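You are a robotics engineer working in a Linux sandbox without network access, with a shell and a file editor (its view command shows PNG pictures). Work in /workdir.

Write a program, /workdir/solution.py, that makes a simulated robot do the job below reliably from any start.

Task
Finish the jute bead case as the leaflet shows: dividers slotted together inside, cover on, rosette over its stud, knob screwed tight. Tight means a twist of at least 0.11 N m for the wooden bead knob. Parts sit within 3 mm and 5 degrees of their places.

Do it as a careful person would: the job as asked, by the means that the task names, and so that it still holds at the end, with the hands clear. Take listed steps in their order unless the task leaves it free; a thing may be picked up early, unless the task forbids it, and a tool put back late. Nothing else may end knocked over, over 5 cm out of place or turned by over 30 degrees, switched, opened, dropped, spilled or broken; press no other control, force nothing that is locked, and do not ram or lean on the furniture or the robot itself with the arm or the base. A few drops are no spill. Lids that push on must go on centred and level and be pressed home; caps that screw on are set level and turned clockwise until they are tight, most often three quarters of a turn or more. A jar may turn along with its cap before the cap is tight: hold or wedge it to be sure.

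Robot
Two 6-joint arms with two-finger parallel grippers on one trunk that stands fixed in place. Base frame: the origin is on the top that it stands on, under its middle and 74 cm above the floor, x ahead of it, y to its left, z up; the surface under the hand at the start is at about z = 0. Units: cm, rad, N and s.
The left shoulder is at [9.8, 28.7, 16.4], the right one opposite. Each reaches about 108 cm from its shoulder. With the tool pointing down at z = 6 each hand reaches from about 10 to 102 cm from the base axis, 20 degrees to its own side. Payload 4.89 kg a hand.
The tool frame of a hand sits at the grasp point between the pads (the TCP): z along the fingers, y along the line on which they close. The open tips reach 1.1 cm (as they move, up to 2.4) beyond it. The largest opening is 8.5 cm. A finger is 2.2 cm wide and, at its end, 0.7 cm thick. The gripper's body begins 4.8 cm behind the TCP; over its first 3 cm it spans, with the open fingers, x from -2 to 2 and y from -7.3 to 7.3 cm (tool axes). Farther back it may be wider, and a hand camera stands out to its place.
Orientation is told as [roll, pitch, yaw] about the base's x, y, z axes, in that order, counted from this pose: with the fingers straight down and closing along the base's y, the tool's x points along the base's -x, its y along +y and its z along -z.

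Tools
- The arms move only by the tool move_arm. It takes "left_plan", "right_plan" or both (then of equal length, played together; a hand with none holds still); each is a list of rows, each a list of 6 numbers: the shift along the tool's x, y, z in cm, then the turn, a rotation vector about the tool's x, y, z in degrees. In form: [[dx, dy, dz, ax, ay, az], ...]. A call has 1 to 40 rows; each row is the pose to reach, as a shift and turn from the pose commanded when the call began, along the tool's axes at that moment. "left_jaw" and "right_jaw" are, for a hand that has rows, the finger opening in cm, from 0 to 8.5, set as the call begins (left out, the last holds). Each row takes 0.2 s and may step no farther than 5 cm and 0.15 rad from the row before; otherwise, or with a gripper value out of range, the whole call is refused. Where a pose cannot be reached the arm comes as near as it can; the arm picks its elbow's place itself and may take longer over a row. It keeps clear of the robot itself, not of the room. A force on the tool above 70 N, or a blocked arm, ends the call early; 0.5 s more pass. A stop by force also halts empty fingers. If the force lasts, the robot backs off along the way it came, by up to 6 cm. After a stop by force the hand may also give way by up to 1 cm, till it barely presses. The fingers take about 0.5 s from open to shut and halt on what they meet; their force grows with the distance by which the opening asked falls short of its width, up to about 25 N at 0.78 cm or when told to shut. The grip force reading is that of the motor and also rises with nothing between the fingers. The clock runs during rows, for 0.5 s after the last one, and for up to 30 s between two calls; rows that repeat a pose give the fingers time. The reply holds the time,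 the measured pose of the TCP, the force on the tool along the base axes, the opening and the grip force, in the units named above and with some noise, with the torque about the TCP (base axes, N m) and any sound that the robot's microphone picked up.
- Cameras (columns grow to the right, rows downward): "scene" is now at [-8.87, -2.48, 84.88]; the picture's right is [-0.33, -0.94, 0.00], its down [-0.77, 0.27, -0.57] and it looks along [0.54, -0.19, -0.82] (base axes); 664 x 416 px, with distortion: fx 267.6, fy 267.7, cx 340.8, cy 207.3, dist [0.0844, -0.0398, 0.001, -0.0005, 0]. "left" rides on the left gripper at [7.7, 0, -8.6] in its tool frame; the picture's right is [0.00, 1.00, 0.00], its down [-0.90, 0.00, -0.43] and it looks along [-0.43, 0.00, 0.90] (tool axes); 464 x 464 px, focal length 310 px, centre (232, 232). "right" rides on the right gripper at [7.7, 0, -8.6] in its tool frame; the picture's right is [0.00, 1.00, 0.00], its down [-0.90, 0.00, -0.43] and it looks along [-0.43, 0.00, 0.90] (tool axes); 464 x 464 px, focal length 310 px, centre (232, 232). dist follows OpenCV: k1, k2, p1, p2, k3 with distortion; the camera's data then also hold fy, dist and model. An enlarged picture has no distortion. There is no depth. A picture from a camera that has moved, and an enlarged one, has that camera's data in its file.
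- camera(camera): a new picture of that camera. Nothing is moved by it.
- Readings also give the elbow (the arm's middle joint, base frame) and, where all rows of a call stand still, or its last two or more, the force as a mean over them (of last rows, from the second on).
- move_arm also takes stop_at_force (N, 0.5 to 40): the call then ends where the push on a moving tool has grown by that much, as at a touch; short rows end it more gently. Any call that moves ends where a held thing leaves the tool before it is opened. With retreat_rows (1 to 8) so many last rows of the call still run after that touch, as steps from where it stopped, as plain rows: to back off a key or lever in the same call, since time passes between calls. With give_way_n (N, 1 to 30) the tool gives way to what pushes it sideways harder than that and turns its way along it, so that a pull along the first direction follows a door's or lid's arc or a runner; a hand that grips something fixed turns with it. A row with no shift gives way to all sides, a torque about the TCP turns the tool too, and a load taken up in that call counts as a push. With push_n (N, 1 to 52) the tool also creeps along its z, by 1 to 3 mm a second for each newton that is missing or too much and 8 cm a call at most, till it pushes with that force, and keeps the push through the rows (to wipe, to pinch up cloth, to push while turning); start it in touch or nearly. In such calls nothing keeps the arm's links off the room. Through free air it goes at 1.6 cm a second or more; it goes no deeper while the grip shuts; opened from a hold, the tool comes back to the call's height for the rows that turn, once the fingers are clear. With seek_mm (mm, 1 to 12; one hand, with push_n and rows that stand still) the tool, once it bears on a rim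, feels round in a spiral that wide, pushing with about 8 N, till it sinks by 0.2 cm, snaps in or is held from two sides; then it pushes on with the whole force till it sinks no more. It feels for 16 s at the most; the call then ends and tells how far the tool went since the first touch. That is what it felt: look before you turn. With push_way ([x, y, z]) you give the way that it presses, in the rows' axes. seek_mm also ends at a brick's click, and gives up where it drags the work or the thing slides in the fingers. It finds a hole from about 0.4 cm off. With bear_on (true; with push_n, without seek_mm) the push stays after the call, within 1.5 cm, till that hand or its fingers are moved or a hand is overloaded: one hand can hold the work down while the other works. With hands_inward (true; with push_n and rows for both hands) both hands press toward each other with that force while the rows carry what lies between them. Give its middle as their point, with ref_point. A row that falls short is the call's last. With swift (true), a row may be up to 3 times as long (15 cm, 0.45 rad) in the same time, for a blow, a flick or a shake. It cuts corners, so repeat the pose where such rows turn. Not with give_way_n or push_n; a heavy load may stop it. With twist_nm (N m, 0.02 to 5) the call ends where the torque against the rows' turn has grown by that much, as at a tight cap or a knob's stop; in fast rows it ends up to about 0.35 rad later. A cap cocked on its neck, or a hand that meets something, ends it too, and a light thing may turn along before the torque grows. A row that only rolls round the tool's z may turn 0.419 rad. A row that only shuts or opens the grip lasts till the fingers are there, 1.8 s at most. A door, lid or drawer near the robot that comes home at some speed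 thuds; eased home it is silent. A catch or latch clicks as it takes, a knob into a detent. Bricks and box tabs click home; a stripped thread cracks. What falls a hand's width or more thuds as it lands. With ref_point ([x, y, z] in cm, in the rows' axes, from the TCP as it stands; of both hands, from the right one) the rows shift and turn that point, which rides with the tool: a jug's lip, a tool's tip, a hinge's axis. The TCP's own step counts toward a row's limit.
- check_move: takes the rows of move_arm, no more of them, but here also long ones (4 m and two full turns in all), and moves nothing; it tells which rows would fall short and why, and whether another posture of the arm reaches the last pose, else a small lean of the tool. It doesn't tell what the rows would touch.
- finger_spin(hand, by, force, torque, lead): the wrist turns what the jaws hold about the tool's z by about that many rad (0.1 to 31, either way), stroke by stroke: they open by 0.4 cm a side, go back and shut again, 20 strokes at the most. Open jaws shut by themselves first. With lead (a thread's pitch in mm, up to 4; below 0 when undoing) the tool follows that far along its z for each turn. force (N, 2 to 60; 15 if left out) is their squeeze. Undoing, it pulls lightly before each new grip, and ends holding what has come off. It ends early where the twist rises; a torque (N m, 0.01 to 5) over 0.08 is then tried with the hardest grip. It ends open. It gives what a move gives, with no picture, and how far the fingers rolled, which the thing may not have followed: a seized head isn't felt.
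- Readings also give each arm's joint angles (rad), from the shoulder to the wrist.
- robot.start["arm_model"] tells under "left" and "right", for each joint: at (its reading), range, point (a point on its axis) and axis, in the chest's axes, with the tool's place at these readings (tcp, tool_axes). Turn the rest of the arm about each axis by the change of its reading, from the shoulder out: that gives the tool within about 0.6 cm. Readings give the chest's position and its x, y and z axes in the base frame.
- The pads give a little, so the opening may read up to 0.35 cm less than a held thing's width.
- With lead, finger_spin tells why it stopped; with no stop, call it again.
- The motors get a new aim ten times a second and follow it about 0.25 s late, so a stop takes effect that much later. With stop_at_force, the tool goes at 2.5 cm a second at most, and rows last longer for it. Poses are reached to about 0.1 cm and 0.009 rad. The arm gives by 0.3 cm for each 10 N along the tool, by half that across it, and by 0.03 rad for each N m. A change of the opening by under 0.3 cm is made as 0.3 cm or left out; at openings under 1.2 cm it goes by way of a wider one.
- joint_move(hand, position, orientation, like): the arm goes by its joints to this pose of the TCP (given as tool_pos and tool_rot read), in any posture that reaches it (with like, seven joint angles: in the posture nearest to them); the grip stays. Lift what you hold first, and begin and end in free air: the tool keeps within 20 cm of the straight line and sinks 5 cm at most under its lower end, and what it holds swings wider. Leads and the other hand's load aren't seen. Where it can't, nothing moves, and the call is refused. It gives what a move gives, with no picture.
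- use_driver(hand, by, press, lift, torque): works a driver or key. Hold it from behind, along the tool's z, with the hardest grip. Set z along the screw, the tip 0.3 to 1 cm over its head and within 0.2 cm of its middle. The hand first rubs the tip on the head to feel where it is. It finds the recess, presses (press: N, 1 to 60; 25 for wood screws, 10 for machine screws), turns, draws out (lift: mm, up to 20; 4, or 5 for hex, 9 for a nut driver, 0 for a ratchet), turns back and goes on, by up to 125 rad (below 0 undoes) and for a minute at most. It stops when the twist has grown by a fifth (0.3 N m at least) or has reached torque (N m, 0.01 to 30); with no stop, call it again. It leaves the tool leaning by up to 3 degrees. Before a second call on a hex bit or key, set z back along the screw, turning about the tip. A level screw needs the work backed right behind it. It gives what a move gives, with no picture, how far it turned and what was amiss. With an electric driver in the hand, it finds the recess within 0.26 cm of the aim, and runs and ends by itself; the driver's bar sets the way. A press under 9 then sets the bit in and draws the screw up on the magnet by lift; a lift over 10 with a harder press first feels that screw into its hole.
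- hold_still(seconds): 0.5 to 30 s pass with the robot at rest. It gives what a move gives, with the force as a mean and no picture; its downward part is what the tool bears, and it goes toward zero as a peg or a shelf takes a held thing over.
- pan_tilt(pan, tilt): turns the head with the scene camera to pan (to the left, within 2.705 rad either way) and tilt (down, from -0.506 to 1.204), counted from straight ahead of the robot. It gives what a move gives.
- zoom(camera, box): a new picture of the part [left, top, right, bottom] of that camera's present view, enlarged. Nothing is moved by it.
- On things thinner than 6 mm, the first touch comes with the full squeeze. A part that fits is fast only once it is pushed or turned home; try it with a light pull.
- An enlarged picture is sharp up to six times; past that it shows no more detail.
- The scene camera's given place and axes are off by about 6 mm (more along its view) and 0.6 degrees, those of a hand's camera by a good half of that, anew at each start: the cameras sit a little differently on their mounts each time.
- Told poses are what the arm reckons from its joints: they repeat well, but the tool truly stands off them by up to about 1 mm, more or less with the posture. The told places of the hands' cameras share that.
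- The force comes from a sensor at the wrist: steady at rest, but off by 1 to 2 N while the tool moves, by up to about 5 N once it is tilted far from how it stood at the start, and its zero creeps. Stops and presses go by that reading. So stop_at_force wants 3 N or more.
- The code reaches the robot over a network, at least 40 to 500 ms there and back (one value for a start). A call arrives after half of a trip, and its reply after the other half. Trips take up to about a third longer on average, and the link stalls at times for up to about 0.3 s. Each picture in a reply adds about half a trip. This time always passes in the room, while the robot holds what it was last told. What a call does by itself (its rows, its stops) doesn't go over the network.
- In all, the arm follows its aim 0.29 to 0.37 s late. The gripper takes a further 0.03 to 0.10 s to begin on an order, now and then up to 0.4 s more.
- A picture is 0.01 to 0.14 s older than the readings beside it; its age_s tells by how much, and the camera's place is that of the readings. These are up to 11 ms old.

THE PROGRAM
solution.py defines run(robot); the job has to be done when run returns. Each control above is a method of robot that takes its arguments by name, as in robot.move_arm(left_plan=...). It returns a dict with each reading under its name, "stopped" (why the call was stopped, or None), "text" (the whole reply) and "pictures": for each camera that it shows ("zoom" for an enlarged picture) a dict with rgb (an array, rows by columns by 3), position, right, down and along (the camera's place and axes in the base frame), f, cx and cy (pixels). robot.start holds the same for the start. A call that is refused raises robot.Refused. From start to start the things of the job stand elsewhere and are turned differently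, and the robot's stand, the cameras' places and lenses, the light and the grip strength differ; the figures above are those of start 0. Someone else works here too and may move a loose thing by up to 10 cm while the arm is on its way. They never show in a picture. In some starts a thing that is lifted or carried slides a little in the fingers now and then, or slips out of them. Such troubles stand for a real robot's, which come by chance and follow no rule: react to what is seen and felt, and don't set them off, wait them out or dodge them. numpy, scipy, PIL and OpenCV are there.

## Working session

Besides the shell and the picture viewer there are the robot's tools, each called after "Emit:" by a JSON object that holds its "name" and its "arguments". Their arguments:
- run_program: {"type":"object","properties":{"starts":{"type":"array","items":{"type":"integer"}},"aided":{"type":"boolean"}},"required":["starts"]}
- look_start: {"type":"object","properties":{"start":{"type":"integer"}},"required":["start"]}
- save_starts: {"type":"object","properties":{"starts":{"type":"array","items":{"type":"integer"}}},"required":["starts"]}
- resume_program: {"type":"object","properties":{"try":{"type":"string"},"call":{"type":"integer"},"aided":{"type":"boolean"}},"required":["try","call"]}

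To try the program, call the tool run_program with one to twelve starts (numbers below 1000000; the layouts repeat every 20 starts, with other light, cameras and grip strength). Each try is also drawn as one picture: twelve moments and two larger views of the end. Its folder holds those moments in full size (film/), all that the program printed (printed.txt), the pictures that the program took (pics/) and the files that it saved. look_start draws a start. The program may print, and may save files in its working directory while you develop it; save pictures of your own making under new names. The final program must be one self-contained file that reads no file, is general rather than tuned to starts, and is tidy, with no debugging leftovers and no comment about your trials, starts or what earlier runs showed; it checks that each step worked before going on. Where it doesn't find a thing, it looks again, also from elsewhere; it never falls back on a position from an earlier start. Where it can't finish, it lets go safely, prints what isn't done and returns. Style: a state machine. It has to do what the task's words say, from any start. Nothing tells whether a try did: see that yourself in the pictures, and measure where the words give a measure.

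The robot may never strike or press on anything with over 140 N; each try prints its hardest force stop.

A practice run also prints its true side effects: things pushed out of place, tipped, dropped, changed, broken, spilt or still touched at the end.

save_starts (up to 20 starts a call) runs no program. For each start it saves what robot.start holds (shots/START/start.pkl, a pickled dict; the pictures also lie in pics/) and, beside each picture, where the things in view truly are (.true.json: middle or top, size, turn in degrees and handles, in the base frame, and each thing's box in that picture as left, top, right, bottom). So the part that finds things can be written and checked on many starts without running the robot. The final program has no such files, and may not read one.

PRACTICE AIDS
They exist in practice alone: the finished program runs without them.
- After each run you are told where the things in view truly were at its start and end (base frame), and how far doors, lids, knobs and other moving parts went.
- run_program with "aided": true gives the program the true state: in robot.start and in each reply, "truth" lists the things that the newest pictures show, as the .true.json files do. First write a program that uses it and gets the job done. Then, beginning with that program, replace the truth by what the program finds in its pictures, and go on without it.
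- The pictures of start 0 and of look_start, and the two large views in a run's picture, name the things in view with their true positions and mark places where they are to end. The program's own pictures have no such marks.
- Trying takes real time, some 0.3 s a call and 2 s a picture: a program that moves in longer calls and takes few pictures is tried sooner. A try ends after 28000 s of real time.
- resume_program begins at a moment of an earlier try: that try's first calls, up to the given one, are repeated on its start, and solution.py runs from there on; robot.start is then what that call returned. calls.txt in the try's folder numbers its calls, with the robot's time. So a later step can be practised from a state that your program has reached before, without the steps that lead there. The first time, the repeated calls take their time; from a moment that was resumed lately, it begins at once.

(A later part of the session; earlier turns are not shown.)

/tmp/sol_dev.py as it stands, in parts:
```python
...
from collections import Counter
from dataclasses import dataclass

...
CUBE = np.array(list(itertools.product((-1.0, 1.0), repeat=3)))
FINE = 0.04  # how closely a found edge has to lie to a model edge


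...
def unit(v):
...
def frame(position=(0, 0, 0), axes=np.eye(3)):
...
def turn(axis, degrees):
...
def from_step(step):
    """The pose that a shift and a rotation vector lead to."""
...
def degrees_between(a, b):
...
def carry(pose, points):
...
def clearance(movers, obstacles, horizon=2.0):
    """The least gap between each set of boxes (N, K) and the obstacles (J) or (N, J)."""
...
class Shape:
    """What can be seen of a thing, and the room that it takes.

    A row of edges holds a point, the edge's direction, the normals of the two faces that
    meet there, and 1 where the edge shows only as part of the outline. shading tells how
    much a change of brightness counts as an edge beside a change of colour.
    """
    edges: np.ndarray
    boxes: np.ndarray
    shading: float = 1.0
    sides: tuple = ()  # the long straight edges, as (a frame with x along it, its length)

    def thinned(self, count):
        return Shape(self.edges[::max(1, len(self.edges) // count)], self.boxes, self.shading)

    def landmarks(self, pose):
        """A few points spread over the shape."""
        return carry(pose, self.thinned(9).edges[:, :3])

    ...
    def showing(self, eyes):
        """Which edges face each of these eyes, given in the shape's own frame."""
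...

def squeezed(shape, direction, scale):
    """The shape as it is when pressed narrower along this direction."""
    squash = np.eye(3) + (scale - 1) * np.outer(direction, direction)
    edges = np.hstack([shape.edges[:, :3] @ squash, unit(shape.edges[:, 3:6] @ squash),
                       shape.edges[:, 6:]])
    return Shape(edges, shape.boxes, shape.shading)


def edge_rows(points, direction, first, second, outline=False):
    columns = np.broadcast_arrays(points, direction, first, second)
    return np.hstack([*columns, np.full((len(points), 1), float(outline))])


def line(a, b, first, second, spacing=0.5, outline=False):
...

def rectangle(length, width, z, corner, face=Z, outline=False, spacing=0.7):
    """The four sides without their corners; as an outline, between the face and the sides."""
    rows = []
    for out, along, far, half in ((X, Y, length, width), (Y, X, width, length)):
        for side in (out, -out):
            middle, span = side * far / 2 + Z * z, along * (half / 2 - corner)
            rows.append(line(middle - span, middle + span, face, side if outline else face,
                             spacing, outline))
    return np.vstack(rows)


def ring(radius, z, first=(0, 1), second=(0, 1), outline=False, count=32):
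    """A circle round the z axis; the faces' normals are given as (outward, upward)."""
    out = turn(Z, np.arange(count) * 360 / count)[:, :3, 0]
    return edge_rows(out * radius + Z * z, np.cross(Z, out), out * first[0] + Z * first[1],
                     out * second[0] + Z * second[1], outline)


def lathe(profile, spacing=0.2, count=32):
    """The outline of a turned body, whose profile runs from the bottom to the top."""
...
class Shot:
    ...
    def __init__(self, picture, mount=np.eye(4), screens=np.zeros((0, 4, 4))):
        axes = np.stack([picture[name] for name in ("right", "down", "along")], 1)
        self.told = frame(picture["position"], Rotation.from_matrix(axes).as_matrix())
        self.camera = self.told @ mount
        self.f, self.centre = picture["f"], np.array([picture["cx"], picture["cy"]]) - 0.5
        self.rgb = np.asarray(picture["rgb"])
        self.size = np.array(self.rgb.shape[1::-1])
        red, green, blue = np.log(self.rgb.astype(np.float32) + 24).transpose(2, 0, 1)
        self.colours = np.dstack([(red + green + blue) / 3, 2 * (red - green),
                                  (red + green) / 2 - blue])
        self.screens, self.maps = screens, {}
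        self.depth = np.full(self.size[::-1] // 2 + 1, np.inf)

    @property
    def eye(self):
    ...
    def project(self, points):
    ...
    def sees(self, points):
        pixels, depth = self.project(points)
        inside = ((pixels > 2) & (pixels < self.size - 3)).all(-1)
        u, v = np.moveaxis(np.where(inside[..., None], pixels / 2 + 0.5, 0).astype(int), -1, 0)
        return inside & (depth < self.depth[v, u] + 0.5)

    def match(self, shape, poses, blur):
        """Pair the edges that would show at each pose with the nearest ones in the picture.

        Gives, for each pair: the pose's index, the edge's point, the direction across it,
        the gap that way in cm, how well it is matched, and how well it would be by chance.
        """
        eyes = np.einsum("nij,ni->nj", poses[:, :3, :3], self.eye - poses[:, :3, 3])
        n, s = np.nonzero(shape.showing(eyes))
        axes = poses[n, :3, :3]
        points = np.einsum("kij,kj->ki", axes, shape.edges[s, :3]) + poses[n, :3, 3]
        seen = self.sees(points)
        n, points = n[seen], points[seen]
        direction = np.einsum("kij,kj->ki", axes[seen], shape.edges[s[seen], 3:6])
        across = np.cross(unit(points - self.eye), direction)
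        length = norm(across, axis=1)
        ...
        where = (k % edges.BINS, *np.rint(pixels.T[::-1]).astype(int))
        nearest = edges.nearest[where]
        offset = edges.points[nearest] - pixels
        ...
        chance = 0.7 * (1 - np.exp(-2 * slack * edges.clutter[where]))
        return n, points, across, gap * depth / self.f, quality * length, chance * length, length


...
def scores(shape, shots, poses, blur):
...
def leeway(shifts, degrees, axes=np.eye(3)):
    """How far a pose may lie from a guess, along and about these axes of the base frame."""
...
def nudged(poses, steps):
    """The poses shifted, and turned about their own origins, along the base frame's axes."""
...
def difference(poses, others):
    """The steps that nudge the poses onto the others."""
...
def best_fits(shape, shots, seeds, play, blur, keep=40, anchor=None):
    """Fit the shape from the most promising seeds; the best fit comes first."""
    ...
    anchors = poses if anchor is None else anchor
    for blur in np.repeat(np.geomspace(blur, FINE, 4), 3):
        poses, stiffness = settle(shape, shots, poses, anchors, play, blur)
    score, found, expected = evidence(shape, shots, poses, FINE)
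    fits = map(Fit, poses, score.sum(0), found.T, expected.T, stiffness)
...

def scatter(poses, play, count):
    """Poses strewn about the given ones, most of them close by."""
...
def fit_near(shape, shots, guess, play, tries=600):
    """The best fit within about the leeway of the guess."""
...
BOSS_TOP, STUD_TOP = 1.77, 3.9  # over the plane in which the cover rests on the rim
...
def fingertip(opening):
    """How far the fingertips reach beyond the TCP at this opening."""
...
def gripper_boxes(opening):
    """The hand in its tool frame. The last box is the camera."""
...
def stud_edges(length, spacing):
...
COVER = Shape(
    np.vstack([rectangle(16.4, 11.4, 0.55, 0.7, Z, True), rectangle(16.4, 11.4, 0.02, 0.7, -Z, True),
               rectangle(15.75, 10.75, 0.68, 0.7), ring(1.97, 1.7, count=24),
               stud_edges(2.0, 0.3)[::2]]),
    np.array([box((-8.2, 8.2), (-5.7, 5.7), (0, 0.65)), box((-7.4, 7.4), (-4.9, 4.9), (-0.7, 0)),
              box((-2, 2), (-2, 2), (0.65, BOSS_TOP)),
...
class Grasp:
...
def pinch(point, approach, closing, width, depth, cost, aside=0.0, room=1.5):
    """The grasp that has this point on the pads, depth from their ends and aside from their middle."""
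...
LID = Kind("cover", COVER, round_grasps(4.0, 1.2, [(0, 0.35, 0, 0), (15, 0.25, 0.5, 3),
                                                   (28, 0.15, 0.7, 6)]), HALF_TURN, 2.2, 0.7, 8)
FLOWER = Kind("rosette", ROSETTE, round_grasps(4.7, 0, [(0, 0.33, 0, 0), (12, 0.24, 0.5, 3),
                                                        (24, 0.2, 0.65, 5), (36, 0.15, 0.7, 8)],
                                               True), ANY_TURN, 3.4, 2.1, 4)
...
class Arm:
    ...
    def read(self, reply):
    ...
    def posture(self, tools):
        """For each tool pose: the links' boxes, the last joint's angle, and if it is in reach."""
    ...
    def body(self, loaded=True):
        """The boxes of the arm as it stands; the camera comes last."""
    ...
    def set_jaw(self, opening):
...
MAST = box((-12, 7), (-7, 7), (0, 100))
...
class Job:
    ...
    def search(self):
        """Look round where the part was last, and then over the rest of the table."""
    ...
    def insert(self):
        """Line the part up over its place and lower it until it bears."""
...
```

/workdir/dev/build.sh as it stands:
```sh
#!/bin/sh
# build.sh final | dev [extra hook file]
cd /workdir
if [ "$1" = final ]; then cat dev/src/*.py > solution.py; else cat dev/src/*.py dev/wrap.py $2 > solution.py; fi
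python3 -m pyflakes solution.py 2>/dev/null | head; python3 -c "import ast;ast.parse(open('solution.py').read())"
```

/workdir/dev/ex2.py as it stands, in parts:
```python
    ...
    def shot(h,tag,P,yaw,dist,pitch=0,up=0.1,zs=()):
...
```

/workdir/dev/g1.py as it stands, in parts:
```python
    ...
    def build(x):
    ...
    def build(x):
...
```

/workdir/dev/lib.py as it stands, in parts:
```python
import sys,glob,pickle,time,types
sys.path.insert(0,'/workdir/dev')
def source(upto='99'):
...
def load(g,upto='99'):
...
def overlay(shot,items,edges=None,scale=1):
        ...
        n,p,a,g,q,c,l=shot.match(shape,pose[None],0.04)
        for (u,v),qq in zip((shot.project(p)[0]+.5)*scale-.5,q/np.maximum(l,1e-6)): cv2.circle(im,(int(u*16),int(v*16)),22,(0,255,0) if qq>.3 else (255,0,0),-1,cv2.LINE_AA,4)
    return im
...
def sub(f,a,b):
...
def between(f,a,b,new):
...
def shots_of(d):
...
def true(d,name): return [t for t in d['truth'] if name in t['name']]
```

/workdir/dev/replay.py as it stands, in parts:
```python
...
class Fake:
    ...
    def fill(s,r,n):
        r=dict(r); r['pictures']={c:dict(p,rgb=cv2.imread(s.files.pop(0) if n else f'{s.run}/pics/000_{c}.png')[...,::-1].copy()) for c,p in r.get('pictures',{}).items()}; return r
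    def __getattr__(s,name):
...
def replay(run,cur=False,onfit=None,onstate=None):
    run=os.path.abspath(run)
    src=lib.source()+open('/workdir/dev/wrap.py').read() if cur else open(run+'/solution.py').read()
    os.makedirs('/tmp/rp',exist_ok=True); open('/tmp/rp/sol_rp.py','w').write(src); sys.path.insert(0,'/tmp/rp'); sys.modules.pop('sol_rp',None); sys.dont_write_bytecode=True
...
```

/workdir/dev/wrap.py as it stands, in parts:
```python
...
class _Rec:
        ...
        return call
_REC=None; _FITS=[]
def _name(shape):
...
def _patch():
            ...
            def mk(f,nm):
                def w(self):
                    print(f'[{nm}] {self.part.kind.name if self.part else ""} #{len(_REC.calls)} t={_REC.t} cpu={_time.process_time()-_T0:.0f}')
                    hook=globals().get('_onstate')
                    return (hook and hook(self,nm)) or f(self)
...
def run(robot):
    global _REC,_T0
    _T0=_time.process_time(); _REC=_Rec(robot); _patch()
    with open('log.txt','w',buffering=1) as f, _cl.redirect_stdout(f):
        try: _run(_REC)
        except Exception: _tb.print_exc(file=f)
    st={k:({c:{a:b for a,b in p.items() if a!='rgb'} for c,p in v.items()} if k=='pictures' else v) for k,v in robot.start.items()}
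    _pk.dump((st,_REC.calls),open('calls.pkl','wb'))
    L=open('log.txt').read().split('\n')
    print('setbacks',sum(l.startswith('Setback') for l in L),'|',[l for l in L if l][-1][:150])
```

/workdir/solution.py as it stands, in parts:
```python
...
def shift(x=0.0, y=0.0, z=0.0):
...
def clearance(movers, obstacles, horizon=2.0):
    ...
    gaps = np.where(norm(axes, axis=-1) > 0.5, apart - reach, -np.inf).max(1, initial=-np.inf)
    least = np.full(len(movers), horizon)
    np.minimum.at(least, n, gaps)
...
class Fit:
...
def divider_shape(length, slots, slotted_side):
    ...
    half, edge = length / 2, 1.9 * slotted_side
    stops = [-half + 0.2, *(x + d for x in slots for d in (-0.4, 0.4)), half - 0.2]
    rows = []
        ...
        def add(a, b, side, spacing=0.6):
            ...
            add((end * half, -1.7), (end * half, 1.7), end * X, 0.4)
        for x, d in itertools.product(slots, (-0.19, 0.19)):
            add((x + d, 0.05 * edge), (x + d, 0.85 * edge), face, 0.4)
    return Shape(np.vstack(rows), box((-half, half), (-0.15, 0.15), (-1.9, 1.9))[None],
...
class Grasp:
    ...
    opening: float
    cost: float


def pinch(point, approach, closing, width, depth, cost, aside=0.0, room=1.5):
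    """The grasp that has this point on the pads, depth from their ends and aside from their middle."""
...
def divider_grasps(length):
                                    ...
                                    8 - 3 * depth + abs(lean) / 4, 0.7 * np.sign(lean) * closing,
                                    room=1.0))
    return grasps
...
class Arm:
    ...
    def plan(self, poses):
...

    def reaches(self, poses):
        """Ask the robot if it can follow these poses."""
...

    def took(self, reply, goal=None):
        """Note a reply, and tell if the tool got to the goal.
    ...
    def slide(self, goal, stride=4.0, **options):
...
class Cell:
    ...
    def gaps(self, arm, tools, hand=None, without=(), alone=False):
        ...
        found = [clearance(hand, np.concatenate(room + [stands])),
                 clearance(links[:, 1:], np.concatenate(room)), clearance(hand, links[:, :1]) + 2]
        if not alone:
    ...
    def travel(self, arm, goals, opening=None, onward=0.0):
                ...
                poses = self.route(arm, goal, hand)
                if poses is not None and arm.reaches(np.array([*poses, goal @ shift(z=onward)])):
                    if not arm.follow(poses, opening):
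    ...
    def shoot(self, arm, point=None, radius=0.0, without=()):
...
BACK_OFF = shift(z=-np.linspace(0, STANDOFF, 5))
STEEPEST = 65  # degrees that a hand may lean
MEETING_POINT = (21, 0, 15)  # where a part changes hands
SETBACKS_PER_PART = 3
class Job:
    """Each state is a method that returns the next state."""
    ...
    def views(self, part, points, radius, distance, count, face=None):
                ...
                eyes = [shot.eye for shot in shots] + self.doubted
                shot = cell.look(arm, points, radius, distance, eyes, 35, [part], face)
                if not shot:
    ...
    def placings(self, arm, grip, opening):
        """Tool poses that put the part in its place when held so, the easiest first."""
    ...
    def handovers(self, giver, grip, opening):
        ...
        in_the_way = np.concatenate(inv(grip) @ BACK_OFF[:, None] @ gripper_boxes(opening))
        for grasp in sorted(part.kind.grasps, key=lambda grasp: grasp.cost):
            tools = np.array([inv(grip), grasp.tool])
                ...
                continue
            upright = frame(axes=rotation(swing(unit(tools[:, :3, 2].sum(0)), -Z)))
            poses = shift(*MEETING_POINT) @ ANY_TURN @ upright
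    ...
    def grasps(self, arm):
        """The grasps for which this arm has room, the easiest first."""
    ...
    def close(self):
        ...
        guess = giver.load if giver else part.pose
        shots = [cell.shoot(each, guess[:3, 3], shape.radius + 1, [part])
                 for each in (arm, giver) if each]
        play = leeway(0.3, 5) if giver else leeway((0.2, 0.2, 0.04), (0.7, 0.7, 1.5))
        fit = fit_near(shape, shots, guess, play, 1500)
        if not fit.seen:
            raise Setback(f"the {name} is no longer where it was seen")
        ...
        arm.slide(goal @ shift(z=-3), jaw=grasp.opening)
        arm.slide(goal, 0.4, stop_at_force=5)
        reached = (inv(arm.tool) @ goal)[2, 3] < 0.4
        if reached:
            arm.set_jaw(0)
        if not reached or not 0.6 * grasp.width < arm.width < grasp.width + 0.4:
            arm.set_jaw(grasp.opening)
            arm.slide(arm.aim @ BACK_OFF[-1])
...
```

View /workdir/pics/a.png

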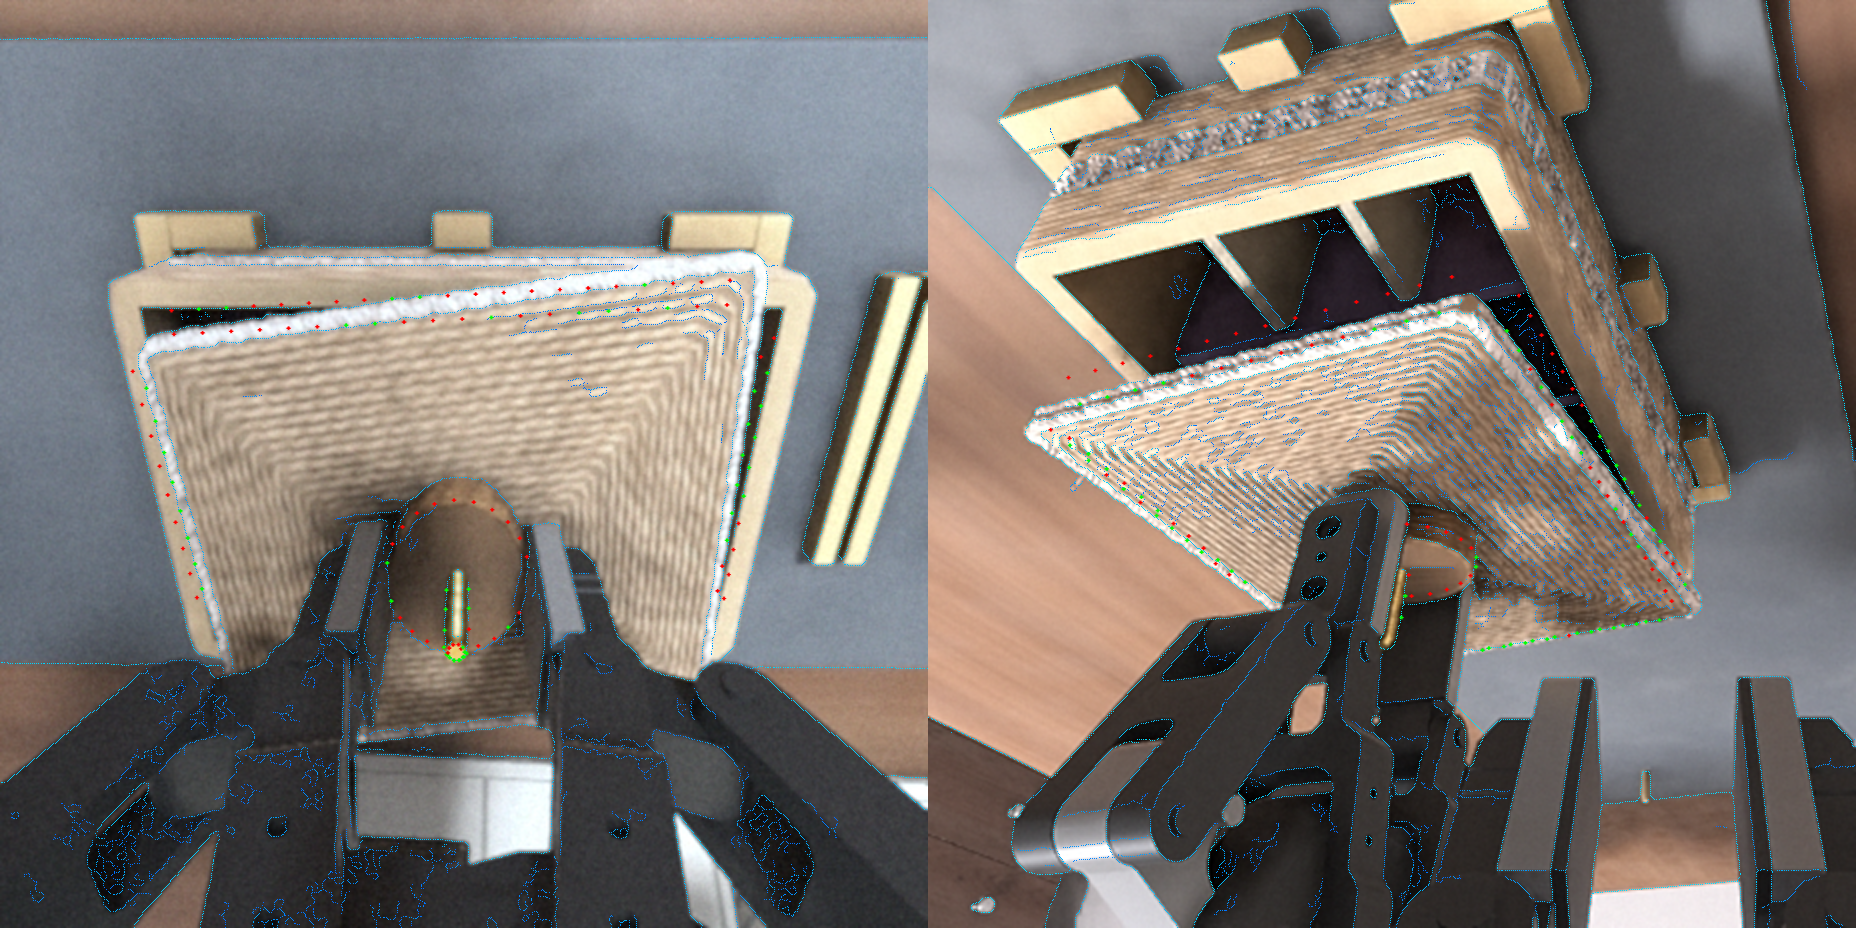

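```bash
cd /workdir && python3 - <<'E'
import sys; sys.path.insert(0,'dev')
from lib import sub,between
between('20','def squeezed','def edge_rows','')
sub('20','''        self.screens, self.maps = screens, {}
''','''        self.screens, self.maps = screens, {}
        self.squeeze = np.eye(4)  # how a hand deforms the part that is looked for
''')
between('20','        eyes = np.einsum("nij,ni->nj", poses','        pixels, depth = self.project(points)\n        normal','''        poses = self.squeeze @ poses
        n, s = np.nonzero(shape.showing((inv(poses) @ self.camera[:, 3])[:, :3]))
        axes = poses[n, :3, :3]
        points = np.einsum("kij,kj->ki", axes, shape.edges[s, :3]) + poses[n, :3, 3]
        seen = self.sees(points)
        n, points = n[seen], points[seen]
        direction = unit(np.einsum("kij,kj->ki", axes[seen], shape.edges[s[seen], 3:6]))
        across = np.cross(unit(points - self.eye), direction)
        length = norm(across, axis=1)
        across = unit(across)
''')
sub('20','''        return n, points, across, gap * depth / self.f, quality * length, chance * length, length
''','''        return (n, carry(inv(self.squeeze), points), across @ self.squeeze[:3, :3],
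                gap * depth / self.f, quality * length, chance * length, length)
''')
between('20','def rectangle','def ring','''def rectangle(length, width, z, corner, first=(0, 1), second=(0, 1), outline=False):
    """Four sides without their corners; the faces' normals are given as (outward, upward)."""
    rows = []
    for out, along, far, half in ((X, Y, length, width), (Y, X, width, length)):
        for side in (out, -out):
            middle, span = side * far / 2 + Z * z, along * (half / 2 - corner)
            rows.append(line(middle - span, middle + span, side * first[0] + Z * first[1],
                             side * second[0] + Z * second[1], 0.7, outline))
    return np.vstack(rows)


def piping(length, width, z, radius):
    """The outlines of a round cord that runs along a rectangle."""
    before, out, after = (turn(Z, np.arange(-45, 226, 30) + d)[:, :2, 0] for d in (-15, 0, 15))
    return np.vstack([rectangle(length + 2 * x, width + 2 * x, z + up, 0.6, a, b, True)
                      for (x, up), a, b in zip(radius * out, before, after)])


''')
sub('20','''    """A circle round the z axis; the faces' normals are given as (outward, upward)."""''','''    """A circle round the z axis, with the faces' normals given as for a rectangle."""''')
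sub('30','''rectangle(16.4, 11.4, 0.55, 0.7, Z, True), rectangle(16.4, 11.4, 0.02, 0.7, -Z, True),
               rectangle(15.75, 10.75, 0.68, 0.7), ring''','''piping(16.05, 11.05, 0.55, 0.19), ring''')
sub('dev/lib.py',"(shot.project(p)[0]+.5)","(shot.project(p@shot.squeeze[:3,:3].T+shot.squeeze[:3,3])[0]+.5)")
E
cat > dev/c2.py <<'E'
import sys; sys.path.insert(0,'dev')
import lib,pickle; lib.load(globals())
from scipy.optimize import minimize
D=pickle.load(open('data/cov7.pkl','rb')); sets=[]
for i,d in D.items():
    shots=lib.shots_of(d); t=lib.true(d,'cover')[0]
    pose=frame(np.array(t['centre'])-1.6*Z)@turn(Z,t['yaw']-(0 if d['tool'] is None else -0.3)); sets.append([d,shots,pose,t])
def model(p,sh):
    o,z,r,o2,z2,br,bz=p[:7]
    return Shape(np.vstack([piping(16+2*o,11+2*o,z,r),rectangle(16+2*o2,11+2*o2,z2,0.7,(0,-1),(0.8,0.6),True),ring(br,bz,count=24),stud_edges(2,.3)[::2]]),COVER.boxes,sh)
def total(p,sh,refit,blur=0.06):
    m=model(p,sh); s=0
    for e in sets:
        d,shots,pose,t=e
        if d['tool'] is not None:
            for x in shots: x.squeeze=d['tool']@np.diag([1,p[7],1,1])@inv(d['tool'])
        if refit:
            f=fit_near(m,shots,pose,leeway(.08,.6),200); e[2]=f.pose
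            if refit>1: print(round(f.support,2),f.pose[:3,3]+1.6*f.pose[:3,2]-t['centre'],round(np.degrees(np.arctan2(f.pose[1,0],f.pose[0,0])),1),t['yaw'],round(degrees_between(f.pose[:3,2],Z),1))
        s+=scores(m,shots,e[2][None],blur)[0]
    return s
p=np.array([0.03,.55,.19,.2,0.05,1.97,1.7,.745])
for sh in (0.3,0.6,1.0):
  for it in range(3):
    total(p,sh,1)
    for k in range(len(p)):
        g=np.linspace(-.12,.12,9)*(.15 if k==7 else 1); p[k]+=g[np.argmax([total(p+np.eye(len(p))[k]*x,sh,0) for x in g])]
  print(sh,p,total(p,sh,2))
E
python3 dev/c2.py
```

```text
0.34 [-0.027 -0.033  0.018] -80.6 -81.0 0.4
0.42 [-0.03  -0.004  0.04 ] -80.7 -81.0 0.3
0.42 [ 0.005 -0.03   0.02 ] -84.6 -85.0 0.4
0.43 [-0.017 -0.036 -0.029] -83.6 -84.0 0.2
0.4 [-0.016 -0.05   0.006] -83.8 -85.0 0.5
0.42 [-0.055 -0.012 -0.01 ] -83.3 -84.0 0.2
0.3 [0.06  0.52  0.19  0.17  0.08  1.97  1.85  0.749] 410.3576781589822
0.37 [-0.03  -0.029  0.002] -80.7 -81.0 0.4
0.44 [-0.026 -0.002  0.031] -80.7 -81.0 0.2
0.42 [ 0.008 -0.039  0.015] -84.5 -85.0 0.5
0.43 [-0.015 -0.036 -0.031] -83.6 -84.0 0.4
0.41 [-0.013 -0.055  0.002] -83.8 -85.0 0.5
0.41 [-0.054 -0.005 -0.005] -83.3 -84.0 0.4
0.6 [0.06  0.52  0.19  0.17  0.08  1.97  1.85  0.749] 429.55368122263076
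0.39 [-0.034 -0.03  -0.003] -80.6 -81.0 0.7
0.5 [-0.041 -0.001  0.098] -80.7 -81.0 0.2
0.45 [-0.008 -0.068  0.036] -84.4 -85.0 0.3
0.47 [-0.013 -0.038 -0.001] -83.6 -84.0 0.5
0.42 [-0.02  -0.07   0.016] -83.8 -85.0 0.2
0.44 [-0.051 -0.037 -0.012] -83.4 -84.0 0.4
1.0 [0.06  0.52  0.16  0.17  0.05  1.97  1.82  0.745] 466.4446681024265
```

```bash
cd /workdir && python3 - <<'E'
import sys; sys.path.insert(0,'dev')
from lib import sub,between
sub('30','''piping(16.05, 11.05, 0.55, 0.19), ring(1.97, 1.7, count=24),
               stud_edges(2.0, 0.3)[::2]]),''','''piping(16.12, 11.12, 0.52, 0.18),
               rectangle(16.34, 11.34, 0.07, 0.7, (0, -1), (0.8, 0.6), True),
               ring(1.97, BOSS_TOP, count=24), stud_edges(2.0, 0.3)[::2]]),''')
sub('30','STUD_TOP))]), 0.3,','STUD_TOP))]), 0.7,')
sub('30','BOSS_TOP, STUD_TOP = 1.77, 3.9','BOSS_TOP, STUD_TOP = 1.8, 3.9')
sub('30','ring(1.97, BOSS_TOP','ring(1.97, BOSS_TOP')
sub('30','''(0, 0.65, 0, 0), (15''','''(0, 0.65, 0, 0), (15''')
between('20','def fit_near',None,'''def fit_near(shape, shots, guess, play, tries=600):
    """The best fit within about the leeway of the guess."""
    blur = np.clip(0.2 * norm(play[:3], 2), 0.06, 0.25)
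    fits = best_fits(shape, shots, scatter(guess, play, tries), play, blur, 24, guess)
    again = scatter([fit.pose for fit in fits[:12:3]], play / 3, tries // 4)
    return max(fits[:1] + best_fits(shape, shots, again, play, 0.06, 24, guess),
               key=lambda fit: fit.score)
''')
sub('30','''    width: float
    opening: float
''','''    width: float
    opening: float
    closed: float  # the opening asked for to hold the part
''')
between('30','def pinch','def divider_grasps','''def pinch(point, approach, closing, width, depth, cost, aside=0.0, room=1.5):
    """The grasp that has this point on the pads: depth from their ends, aside from their middle."""
    across = np.cross(closing, approach)
    position = np.asarray(point, float) + approach * (depth - fingertip(width)) + across * aside
    return Grasp(frame(position, np.stack([across, closing, approach], 1)), width, width + room,
                 max(width - 1, 0), cost)


''')
sub('70','''        if part.kind is FLOWER:
            shape = squeezed(shape, arm.grip[1, :3], (arm.width + 0.1) / 4.8)
''','''        for shot in shots:
            shot.squeeze = arm.squeeze()
''')
sub('70','(1, 8, 1) if flat else (4, 8, 6)','(1, 8, 1) if flat else (1.5, 6, 6)')
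sub('40','''    def take_up(self, part, pose, loose):
        self.part, self.grip = part, inv(self.tool) @ pose
        self.least_width, self.loose = max(0.12, 0.5 * self.width), loose
''','''    def squeeze(self):
        """How the fingers press the part narrower, where it is one that gives."""
        soft = self.part.kind in (LID, FLOWER)
        scale = np.diag([1, self.width / self.grasp.width if soft else 1, 1, 1])
        return self.tool @ scale @ inv(self.tool)

    def take_up(self, part, pose, grasp):
        self.part, self.grip, self.grasp = part, inv(self.tool) @ pose, grasp
        self.least_width = (self.width + grasp.closed) / 2 - 0.05
''')
sub('40','self.set_jaw(self.loose)','self.set_jaw(self.grasp.opening)')
sub('40','self.least_width = self.loose = 0.0','self.grasp, self.least_width = None, 0.0')
sub('70','arm.take_up(part, pose, grasp.opening)','arm.take_up(part, pose, grasp)')
sub('70','giver.grip, giver.loose','giver.grip, giver.grasp.opening')
sub('70','arm.grip, arm.loose','arm.grip, arm.grasp.opening')
E
cat > dev/c3.py <<'E'
import sys; sys.path.insert(0,'dev')
import lib,pickle,time; lib.load(globals())
D=pickle.load(open('data/cov7.pkl','rb')); rng=np.random.default_rng(1)
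for i in (39,41,43,45):
    d=D[i]; shots=lib.shots_of(d); t=lib.true(d,'cover')[0]; T=d['tool']
    pose=frame(np.array(t['centre'])-1.6*Z)@turn(Z,t['yaw']+.5)
    for x in shots: x.squeeze=T@np.diag([1,d['width']/4,1,1])@inv(T)
    play=leeway((0.5,0.06,0.5),(1.5,6,6),T[:3,:3]); out=[]; t0=time.time()
    for k in range(8):
        g=nudged(pose,play@rng.normal(size=6)*.8); f=fit_near(COVER,shots,g,play,3000); e=difference(pose,f.pose)
        out.append(f'{f.support:.2f}/{norm(e[:3]):.2f}/{np.degrees(norm(e[3:])):.1f}')
    print(i,*out,round((time.time()-t0)/8,1))
E
python3 dev/c3.py
```

```text
39 0.41/0.05/0.6 0.42/0.05/0.5 0.42/0.05/0.4 0.42/0.05/0.3 0.41/0.08/0.5 0.35/0.10/2.3 0.41/0.08/0.4 0.42/0.06/0.3 1.1
41 0.43/0.09/2.1 0.44/0.06/0.2 0.44/0.04/0.9 0.44/0.05/1.1 0.43/0.03/0.5 0.44/0.04/0.3 0.44/0.04/0.7 0.44/0.07/1.9 1.0
43 0.36/0.44/5.2 0.39/0.04/0.8 0.39/0.07/0.8 0.39/0.06/0.9 0.37/0.16/3.4 0.38/0.09/0.9 0.39/0.05/0.8 0.40/0.07/0.9 1.1
45 0.44/0.10/1.2 0.44/0.07/0.6 0.43/0.07/0.4 0.42/0.14/2.4 0.44/0.06/0.2 0.42/0.08/1.4 0.38/0.11/2.0 0.44/0.06/0.3 1.0
```

```bash
cd /workdir && python3 - <<'E'
import sys; sys.path.insert(0,'dev')
from lib import sub,between
sub('20','''    A row of edges holds a point, the edge's direction, the normals of the two faces that
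    meet there, and 1 where the edge shows only as part of the outline. shading tells how
    much a change of brightness counts as an edge beside a change of colour.
''','''    A row of edges holds a point, the edge's direction, the normals of the two faces that
    meet there, 1 where the edge shows only as part of the outline, and how the colour inside
    that outline differs from the one outside, if that is known. shading tells how much a
    change of brightness counts as an edge beside a change of colour.
''')
sub('20','''    return np.hstack([*columns, np.full((len(points), 1), float(outline))])
''','''    return np.hstack([*columns, np.tile([outline, 0, 0, 0], (len(points), 1))])


def tinted(rows, bright=0, red=0, yellow=0):
    return np.hstack([rows[:, :13], np.tile([bright, red, yellow], (len(rows), 1))])
''')
sub('20','''        self.weight = np.append(b / (b + 1.5 * floor), 0)
''','''        self.weight = np.append(b / (b + 1.5 * floor), 0)
        slopes = np.stack([gx[v, u], gy[v, u]], -1) / np.float32([shading, 1, 1])[:, None]
        self.slopes = np.concatenate([slopes, np.zeros((1, 3, 2))])
''')
sub('20','''        n, points = n[seen], points[seen]
        direction = unit(np.einsum("kij,kj->ki", axes[seen], shape.edges[s[seen], 3:6]))
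''','''        n, points, axes, rows = n[seen], points[seen], axes[seen], shape.edges[s[seen]]
        direction = unit(np.einsum("kij,kj->ki", axes, rows[:, 3:6]))
''')
sub('20','''        chance = 0.7 *''','''        if rows[:, 13:].any():
            outward = np.einsum("kij,kj,ki->k", axes, rows[:, 6:9] + rows[:, 9:12], across)
            change = np.einsum("kc,kcd,kd->k", rows[:, 13:], edges.slopes[nearest], normal)
            quality[outward * change > 0] = 0
        chance = 0.7 *''')
sub('30','piping(16.12, 11.12, 0.52, 0.18)','tinted(piping(16.12, 11.12, 0.52, 0.18), bright=1, red=-0.5, yellow=-0.7)')
sub('30','''    np.vstack([lathe([(0, -0.45), (2.33, -0.45), (2.4, -0.3), (2.4, 0), (2.27, 0.2), (0, 0.2)],
                     0.2, 48), ring''','''    np.vstack([tinted(lathe([(0, -0.45), (2.33, -0.45), (2.4, -0.3), (2.4, 0), (2.27, 0.2),
                             (0, 0.2)], 0.2, 48), red=1),
               ring''')
E
python3 dev/c3.py
```

```text
39 0.38/0.05/0.6 0.39/0.06/0.5 0.39/0.07/0.5 0.40/0.07/0.5 0.39/0.08/0.4 0.36/0.10/1.3 0.39/0.08/0.5 0.40/0.07/0.4 1.4
41 0.43/0.07/1.8 0.43/0.06/0.2 0.44/0.04/1.1 0.43/0.05/1.2 0.42/0.03/0.4 0.43/0.04/0.3 0.44/0.05/1.1 0.44/0.06/1.5 1.3
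43 0.37/0.09/0.6 0.36/0.07/0.7 0.37/0.08/0.6 0.37/0.08/0.8 0.34/0.15/3.2 0.36/0.09/0.5 0.37/0.08/0.6 0.38/0.08/0.9 1.3
45 0.42/0.10/1.3 0.42/0.08/0.6 0.42/0.08/1.0 0.40/0.16/3.1 0.42/0.07/0.2 0.41/0.08/1.4 0.38/0.10/1.9 0.42/0.06/0.4 1.2
```

```bash
cd /workdir && python3 - <<'E'
import sys; sys.path.insert(0,'dev')
from lib import sub,between
sub('10','FINE = 0.04  # how closely a found edge has to lie to a model edge\n','')
sub('20','''    sides: tuple = ()''','''    roughness: float = 0.04  # how closely a found edge has to lie to one of these
    sides: tuple = ()''')
sub('20','np.geomspace(blur, FINE, 4)','np.geomspace(blur, shape.roughness, 4)')
sub('20','poses, FINE)','poses, shape.roughness)')
sub('20','return Shape(self.edges[::max(1, len(self.edges) // count)], self.boxes, self.shading)','return replace(self, edges=self.edges[::max(1, len(self.edges) // count)])')
sub('10','import dataclass','import dataclass, replace')
sub('30','STUD_TOP))]), 0.7,','STUD_TOP))]), 0.7, 0.07,')
between('20','def fit_near',None,'''def fit_near(shape, shots, guess, play, tries=600):
    """The best fit within about the leeway of the guess."""
    blur = np.clip(0.2 * norm(play[:3], 2), 0.07, 0.25)
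    best = best_fits(shape, shots, scatter(guess, play, tries), play, blur, 24, guess)[0]
    for trust in (0.003, 0.02):
        doubt = np.linalg.cholesky(inv(trust * best.information + inv(play @ play.T)))
        again = best_fits(shape, shots, scatter(best.pose, doubt, tries // 2), play, 0.07, 16, guess)
        best = max(best, again[0], key=lambda fit: fit.score)
    return best
''')
E
python3 dev/c3.py
```

```text
39 0.49/0.06/0.5 0.50/0.07/0.5 0.51/0.07/0.4 0.51/0.07/0.4 0.50/0.08/0.5 0.49/0.07/0.5 0.50/0.08/0.6 0.51/0.07/0.4 1.4
41 0.55/0.08/2.1 0.55/0.07/0.5 0.56/0.05/1.3 0.55/0.06/1.5 0.54/0.03/0.4 0.55/0.05/0.6 0.55/0.05/1.3 0.55/0.06/1.8 1.4
43 0.50/0.09/0.7 0.49/0.07/0.7 0.50/0.08/0.6 0.50/0.09/0.7 0.50/0.09/0.9 0.49/0.09/0.6 0.49/0.08/0.6 0.51/0.08/0.9 1.4
45 0.53/0.10/1.3 0.53/0.07/0.5 0.53/0.09/1.2 0.52/0.16/3.4 0.53/0.08/0.5 0.52/0.09/1.5 0.49/0.10/2.0 0.52/0.06/0.9 1.3
```

```bash
cd /workdir && cat > dev/d2.py <<'E'
import sys,glob; sys.path.insert(0,'dev')
import lib,pickle,re; lib.load(globals())
class R: pass
for run in sys.argv[1:]:
    st,calls=pickle.load(open(run+'/calls.pkl','rb'))
    for p in st['pictures'].values(): p['rgb']=np.zeros((464,464,3),np.uint8)
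    r=R(); r.start=st; arms={s:Arm(r,s) for s in('left','right')}
    for i,(n,kw,rep) in enumerate(calls):
        if isinstance(rep,str): continue
        if 'body' in rep['text']:
            side='left' if 'left_plan' in kw else 'right'; a=arms[side]; o=arms['right' if side=='left' else 'left']
            row=int(re.search(r'row (\d+): the arm would',rep['text']).group(1)); q=np.array(kw[side+'_plan'][row-1]); T=a.tool@from_step(np.r_[q[:3],np.radians(q[3:])])
            L,roll,_=a.posture(T[None]); H=T@gripper_boxes(a.width); ob=o.body(False)
            print(i+1,n,side,'tcp',T[:3,3],'z',T[:3,2],'x',T[:3,0],'roll',roll)
            print('   hand-links',[round(clearance(H[None],L[0,k:k+1],20)[0],1) for k in range(3)],'mast',round(clearance(np.r_[H,L[0]][None],MAST[None],20)[0],1),'other: hand-hand',round(clearance(H[None],ob[4:],20)[0],1),'hand-link',round(clearance(H[None],ob[:4],20)[0],1),'link-all',round(clearance(L,ob,20)[0],1))
            C=np.array([[clearance(h[None,None],b[None],20)[0] for b in ob[4:]] for h in H]); print('   cam',C[-1].min().round(1),C[:,-1].min().round(1),'wrist',C[10].min().round(1),C[:,10].min().round(1),'min at',np.unravel_index(C.argmin(),C.shape),rep['text'][-260:].split('\n')[-1][:230])
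        if 'left_tool_pos' in rep:
            for a in arms.values(): a.read(rep)
E
python3 dev/d2.py runs/015_start9 runs/015_start7 | head -30
```

```text
81 move_arm right tcp [17.935 -4.111 18.892] z [ 0.276  0.749 -0.602] x [ 0.931 -0.365 -0.028] roll [-1.944]
   hand-links [np.int64(8), np.int64(3), np.int64(0)] mast 3 other: hand-hand 1 hand-link 17 link-all 18
   cam 8 7 wrist 11 8 min at (np.int64(4), np.int64(6)) head pan, tilt: [0.134, 1.07]
82 move_arm right tcp [17.932 -4.1   19.381] z [ 0.26   0.717 -0.647] x [ 0.935 -0.355 -0.017] roll [-1.965]
   hand-links [np.int64(10), np.int64(3), np.int64(0)] mast 3 other: hand-hand 1 hand-link 17 link-all 19
   cam 8 6 wrist 11 7 min at (np.int64(4), np.int64(6)) head pan, tilt: [0.134, 1.07]
84 move_arm right tcp [17.191 -6.253 21.422] z [ 0.255  0.709 -0.657] x [ 0.936 -0.352 -0.016] roll [-2.045]
   hand-links [np.int64(11), np.int64(3), np.int64(-1)] mast 4 other: hand-hand 2 hand-link 19 link-all 20
   cam 11 7 wrist 14 8 min at (np.int64(4), np.int64(7)) head pan, tilt: [0.134, 1.07]
94 move_arm right tcp [17.933 -4.11  18.831] z [ 0.282  0.75  -0.599] x [ 0.93  -0.368 -0.023] roll [-1.939]
   hand-links [np.int64(8), np.int64(3), np.int64(0)] mast 3 other: hand-hand 1 hand-link 17 link-all 18
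   cam 8 7 wrist 11 8 min at (np.int64(4), np.int64(6)) head pan, tilt: [0.134, 1.07]
95 move_arm right tcp [17.909 -4.333 19.601] z [ 0.261  0.713 -0.651] x [ 0.935 -0.355 -0.013] roll [-1.973]
   hand-links [np.int64(11), np.int64(3), np.int64(0)] mast 3 other: hand-hand 1 hand-link 17 link-all 19
   cam 9 7 wrist 11 7 min at (np.int64(4), np.int64(6)) head pan, tilt: [0.134, 1.07]
97 move_arm right tcp [17.171 -6.361 21.5  ] z [ 0.26   0.709 -0.656] x [ 0.935 -0.354 -0.012] roll [-2.046]
   hand-links [np.int64(11), np.int64(3), np.int64(-1)] mast 3 other: hand-hand 2 hand-link 19 link-all 20
   cam 11 7 wrist 14 8 min at (np.int64(4), np.int64(7)) head pan, tilt: [0.134, 1.07]
129 check_move left tcp [29.923 23.345 13.155] z [ 0.355 -0.351 -0.866] x [-0.613  0.612 -0.499] roll [0.949]
   hand-links [np.int64(1), np.int64(3), np.int64(0)] mast 10 other: hand-hand 10 hand-link 11 link-all 16
   cam 18 18 wrist 11 10 min at (np.int64(6), np.int64(11)) left hand would fall short: row 7, 8 (row 7: the arm would meet the robot's body; short by 0.4 cm and 0.052 rad; no clear posture reaches the last pose from here; it does with the tool turned by [-0.157, 0.157, -0.14] rad about th
```

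```bash
cd /workdir && python3 - <<'E'
import sys; sys.path.insert(0,'dev')
from lib import sub,between
sub('10','np.full(len(movers), horizon)','np.full(len(movers), horizon, float)')
sub('30','''            add((x + d, 0.05 * edge), (x + d, 0.85 * edge), face, 0.4)''','''            add((x + d, 0.05 * edge), (x + d, 0.8 * edge), face, 0.4)''')
sub('30','(-0.19, 0.19)','(-0.16, 0.16)')
sub('30','''    stops = [-half + 0.2, *(x + d for x in slots for d in (-0.4, 0.4)), half - 0.2]''','''    stops = [-half + 0.3, *(x + d for x in slots for d in (-0.45, 0.45)), half - 0.3]''')
between('40','    def reaches','    def took','''    def reaches(self, poses, onward=0.0):
        """Ask the robot if it can follow these poses, and then go onward along its fingers."""
        picked = poses[::-1][::max(2, len(poses) // 30 + 1)][::-1]
        picked = np.concatenate([picked, poses[-1] @ shift(z=np.arange(onward, 0, -0.7)[::-1])])
        try:
            return "every row is in reach" in self.robot.check_move(**self.plan(picked))["text"]
        except self.robot.Refused:
            return False

''')
sub('50','arm.reaches(np.array([*poses, goal @ shift(z=onward)]))','arm.reaches(poses, onward)')
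sub('50','clearance(hand, links[:, :1]) + 2]','clearance(hand, links[:, :1]) + 0.5]')
between('70','        for grasp in sorted(part.kind.grasps','            upright = ','''        hands = np.array([np.concatenate(grasp.tool @ BACK_OFF[::2, None] @ gripper_boxes(grasp.opening))
                          for grasp in part.kind.grasps])
        apart = np.concatenate([clearance(some, in_the_way, 2.5) for some in np.array_split(hands, 20)])
        for index in np.argsort([grasp.cost for grasp in part.kind.grasps] - 6 * apart):
            grasp = part.kind.grasps[index]
            tools = np.array([inv(grip), grasp.tool])
            if (apart[index] < 0.4 or degrees_between(*tools[:, :3, 2]) > 2 * STEEPEST
                    or not len(self.placings(taker, inv(grasp.tool), grasp.opening))):
                continue
''')
sub('70','MEETING_POINT = (21, 0, 15)','MEETING_POINT = (22, 0, 14)')
sub('70','''        arm.slide(goal, 0.4, stop_at_force=5)
        reached = (inv(arm.tool) @ goal)[2, 3] < 0.4
        if reached:
            arm.set_jaw(0)
        if not reached or not 0.6 * grasp.width < arm.width < grasp.width + 0.4:
''','''        arm.slide(goal @ shift(z=grasp.feel), 0.35, stop_at_force=4)
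        reached = (inv(arm.tool) @ goal)[2, 3] < 0.4
        if reached:
            arm.set_jaw(grasp.closed)
        if not reached or not 0.15 < arm.width - grasp.closed < 1.4:
''')
sub('30','''    cost: float

''','''    cost: float
    feel: float  # how much deeper the fingers go, unless they touch something

''')
sub('30','aside=0.0, room=1.5):','aside=0.0, room=1.5, feel=0.0):')
sub('30','max(width - 1, 0), cost)','max(width - 1, 0), cost, feel)')
sub('30','room=1.0))','room=1.0, feel=0.35))')
sub('70','''        shots = [cell.shoot(each, guess[:3, 3], shape.radius + 1, [part])
                 for each in (arm, giver) if each]
''','''        shots = [cell.shoot(each, guess[:3, 3], shape.radius + 1, [part])
                 for each in (arm, giver) if each]
        for shot in shots if giver else ():
            shot.squeeze = giver.squeeze()
''')
sub('70',"eyes, 35, [part], face)","eyes, 45, [part], face)")
sub('dev/wrap.py',"                    hook=globals().get('_onstate')","                    _SNAP.append(_snap(self,nm))\n                    hook=globals().get('_onstate')")
sub('dev/wrap.py',"_REC=None; _FITS=[]",'''_REC=None; _FITS=[]; _SNAP=[]
def _snap(j,nm):
    c=j.cell; ix=lambda p:None if p is None else c.parts.index(p); g=lambda x:x and dict(vars(x))
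    return _pk.dumps(dict(n=len(_REC.calls),state=nm,board=c.board,leaflet=c.leaflet,parts=[(p.pose,p.near,p.done) for p in c.parts],part=ix(j.part),arm=j.arm and c.arms.index(j.arm),grasp=g(j.grasp),goal=j.goal,
      arms=[dict(mount=a.mount,aim=a.aim,jaw=a.jaw,tool=a.tool,width=a.width,part=ix(a.part),grip=a.grip,grasp=g(a.grasp),least_width=a.least_width) for a in c.arms]))
def _restore(j,s):
    c=j.cell; P=lambda i:None if i is None else c.parts[i]; G=lambda d:d and Grasp(**{k:d.get(k,0) for k in Grasp.__dataclass_fields__})
    c.board,c.leaflet=s['board'],s['leaflet']
    for p,v in zip(c.parts,s['parts']): p.pose,p.near,p.done=v
    for a,d in zip(c.arms,s['arms']): vars(a).update(d); a.part=P(d['part']); a.grasp=G(d['grasp'])
    j.part,j.arm,j.grasp,j.goal=P(s['part']),None if s['arm'] is None else c.arms[s['arm']],G(s['grasp']),s['goal']
    return getattr(j,s['state'])''')
sub('dev/wrap.py',"    _T0=_time.process_time(); _REC=_Rec(robot); _patch()","""    _T0=_time.process_time(); _REC=_Rec(robot); _patch()
    if '_RESUME' in globals():
        st,snap=_pk.loads(_RESUME)
        for p in st['pictures'].values(): p['rgb']=np.zeros((464,464,3),np.uint8)
        _REC.start=st; first=Job.survey
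        def survey(self): Job.survey=first; return _restore(self,snap)
        Job.survey=survey""")
sub('dev/wrap.py',"in robot.start.items()}\n","in _REC.start.items()}\n    _pk.dump(_SNAP,open('snap.pkl','wb'))\n")
sub('dev/replay.py',"cv2.imread(s.files.pop(0) if n else f'{s.run}/pics/000_{c}.png')[...,::-1].copy()","cv2.imread(s.files.pop(0))[...,::-1].copy() if n else np.zeros((464,464,3),np.uint8)")
E
cat > dev/resume.py <<'E'
"""resume.py RUN STATE PARTINDEX [nth] [hookfile]: build solution.py to resume at that state; prints the call number"""
import sys,pickle,os,subprocess
sys.path.insert(0,'/workdir/dev')
run,state,part=sys.argv[1:4]; nth=int(sys.argv[4]) if len(sys.argv)>4 else 0
if not os.path.exists(run+'/snap.pkl'): sys.exit('no snap')
snaps=[pickle.loads(s) for s in pickle.load(open(run+'/snap.pkl','rb'))]
st,calls=pickle.load(open(run+'/calls.pkl','rb'))
s=[x for x in snaps if x['state']==state and x['part']==int(part)][nth]
off=sum(1 for l in open(run+'/calls.txt') if l[0].isdigit())-len(calls)
open('/tmp/hook_res.py','w').write('_RESUME='+repr(pickle.dumps((st,s)))+'\n'+(open(sys.argv[5]).read() if len(sys.argv)>5 else ''))
subprocess.run(['/workdir/dev/build.sh','dev','/tmp/hook_res.py']); print('resume',run,'call',s['n']+off,'(offset',off,')')
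E
dev/build.sh dev
```

```text
(no output)
```

Emit:
{"name": "run_program", "arguments": {"starts": [2,8], "aided": true}}

```text
start 2: the program ran to its end; ended at 171 s after 81 calls; force stops 0; side effects: bb long1 is still touched; picture: runs/016_start2/film.png
truly, at the start (base frame, cm): long card divider middle [32.5, 9.0, 2.8], turned 0.0 degrees; long card divider middle [32.5, 14.5, 2.8], turned 0.0 degrees; short card divider middle [32.5, 20.0, 2.8], turned 0.0 degrees; short card divider middle [32.5, 25.5, 2.8], turned 0.0 degrees; short card divider middle [32.5, 31.0, 2.8], turned 0.0 degrees; bead case cover middle [32.5, -26.0, 3.2], turned -90.0 degrees; pierced rosette middle [21.3, -38.6, 1.3], turned -51.0 degrees; wooden bead knob middle [19.1, -29.5, 1.1], turned 86.0 degrees; bead case leaflet middle [59.3, -6.5, 13.3], turned -100.0 degrees; jute bead case middle [32.5, -4.5, 3.5], turned -90.0 degrees
truly, at the end (base frame, cm): long card divider middle [34.2, -4.5, 3.3], turned -91.0 degrees; long card divider middle [30.8, -4.6, 8.8], turned -91.0 degrees; short card divider middle [32.5, 20.0, 2.8], turned 0.0 degrees; short card divider middle [32.5, 25.5, 2.8], turned 0.0 degrees; short card divider middle [32.5, 31.0, 2.8], turned 0.0 degrees; bead case cover middle [32.5, -26.0, 3.2], turned -90.0 degrees; wooden bead knob middle [19.1, -29.5, 1.1], turned 86.0 degrees; jute bead case middle [32.5, -4.5, 3.5], turned -90.0 degrees; project board middle [32.5, -4.5, 1.4], turned -90.0 degrees; bead case leaflet middle [59.3, -6.5, 13.3], turned -100.0 degrees
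setbacks 4 | Not done: long divider, short divider, short divider, short divider, cover, rosette, knob

start 8: the program ran to its end; ended at 394 s after 247 calls; force stops 0; side effects: bb rosette is still touched; picture: runs/016_start8/film.png
truly, at the start (base frame, cm): long card divider middle [32.5, 14.0, 2.8], turned 0.0 degrees; long card divider middle [32.5, 19.5, 2.8], turned 0.0 degrees; short card divider middle [32.5, 25.0, 2.8], turned 0.0 degrees; short card divider middle [32.5, 30.5, 2.8], turned 0.0 degrees; short card divider middle [32.5, 36.0, 2.8], turned 0.0 degrees; bead case cover middle [36.5, -20.4, 3.2], turned -63.0 degrees; pierced rosette middle [20.7, -38.2, 1.1], turned 170.0 degrees; wooden bead knob middle [19.2, -19.7, 1.1], turned 82.0 degrees; bead case leaflet middle [59.8, -4.4, 13.3], turned -90.0 degrees; jute bead case middle [32.5, 0.5, 3.5], turned -90.0 degrees; project board middle [32.5, 0.5, 1.4], turned -90.0 degrees
truly, at the end (base frame, cm): long card divider middle [34.2, 0.5, 3.3], turned -90.0 degrees; long card divider middle [30.8, 0.5, 3.3], turned -90.0 degrees; short card divider middle [32.5, -3.3, 3.3], turned 0.0 degrees; short card divider middle [32.5, 0.6, 3.3], turned 0.0 degrees; short card divider middle [32.5, 4.3, 3.3], turned 0.0 degrees; bead case cover middle [32.4, 0.5, 7.7], turned -90.0 degrees; pierced rosette middle [32.5, 3.2, 11.5], turned -125.0 degrees; wooden bead knob middle [19.2, -19.7, 1.1], turned 82.0 degrees; jute bead case middle [32.5, 0.5, 3.5], turned -90.0 degrees; project board middle [32.5, 0.5, 1.4], turned -90.0 degrees; bead case leaflet middle [59.8, -4.4, 13.3], turned -90.0 degrees
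setbacks 5 | Not done: rosette, knob
```

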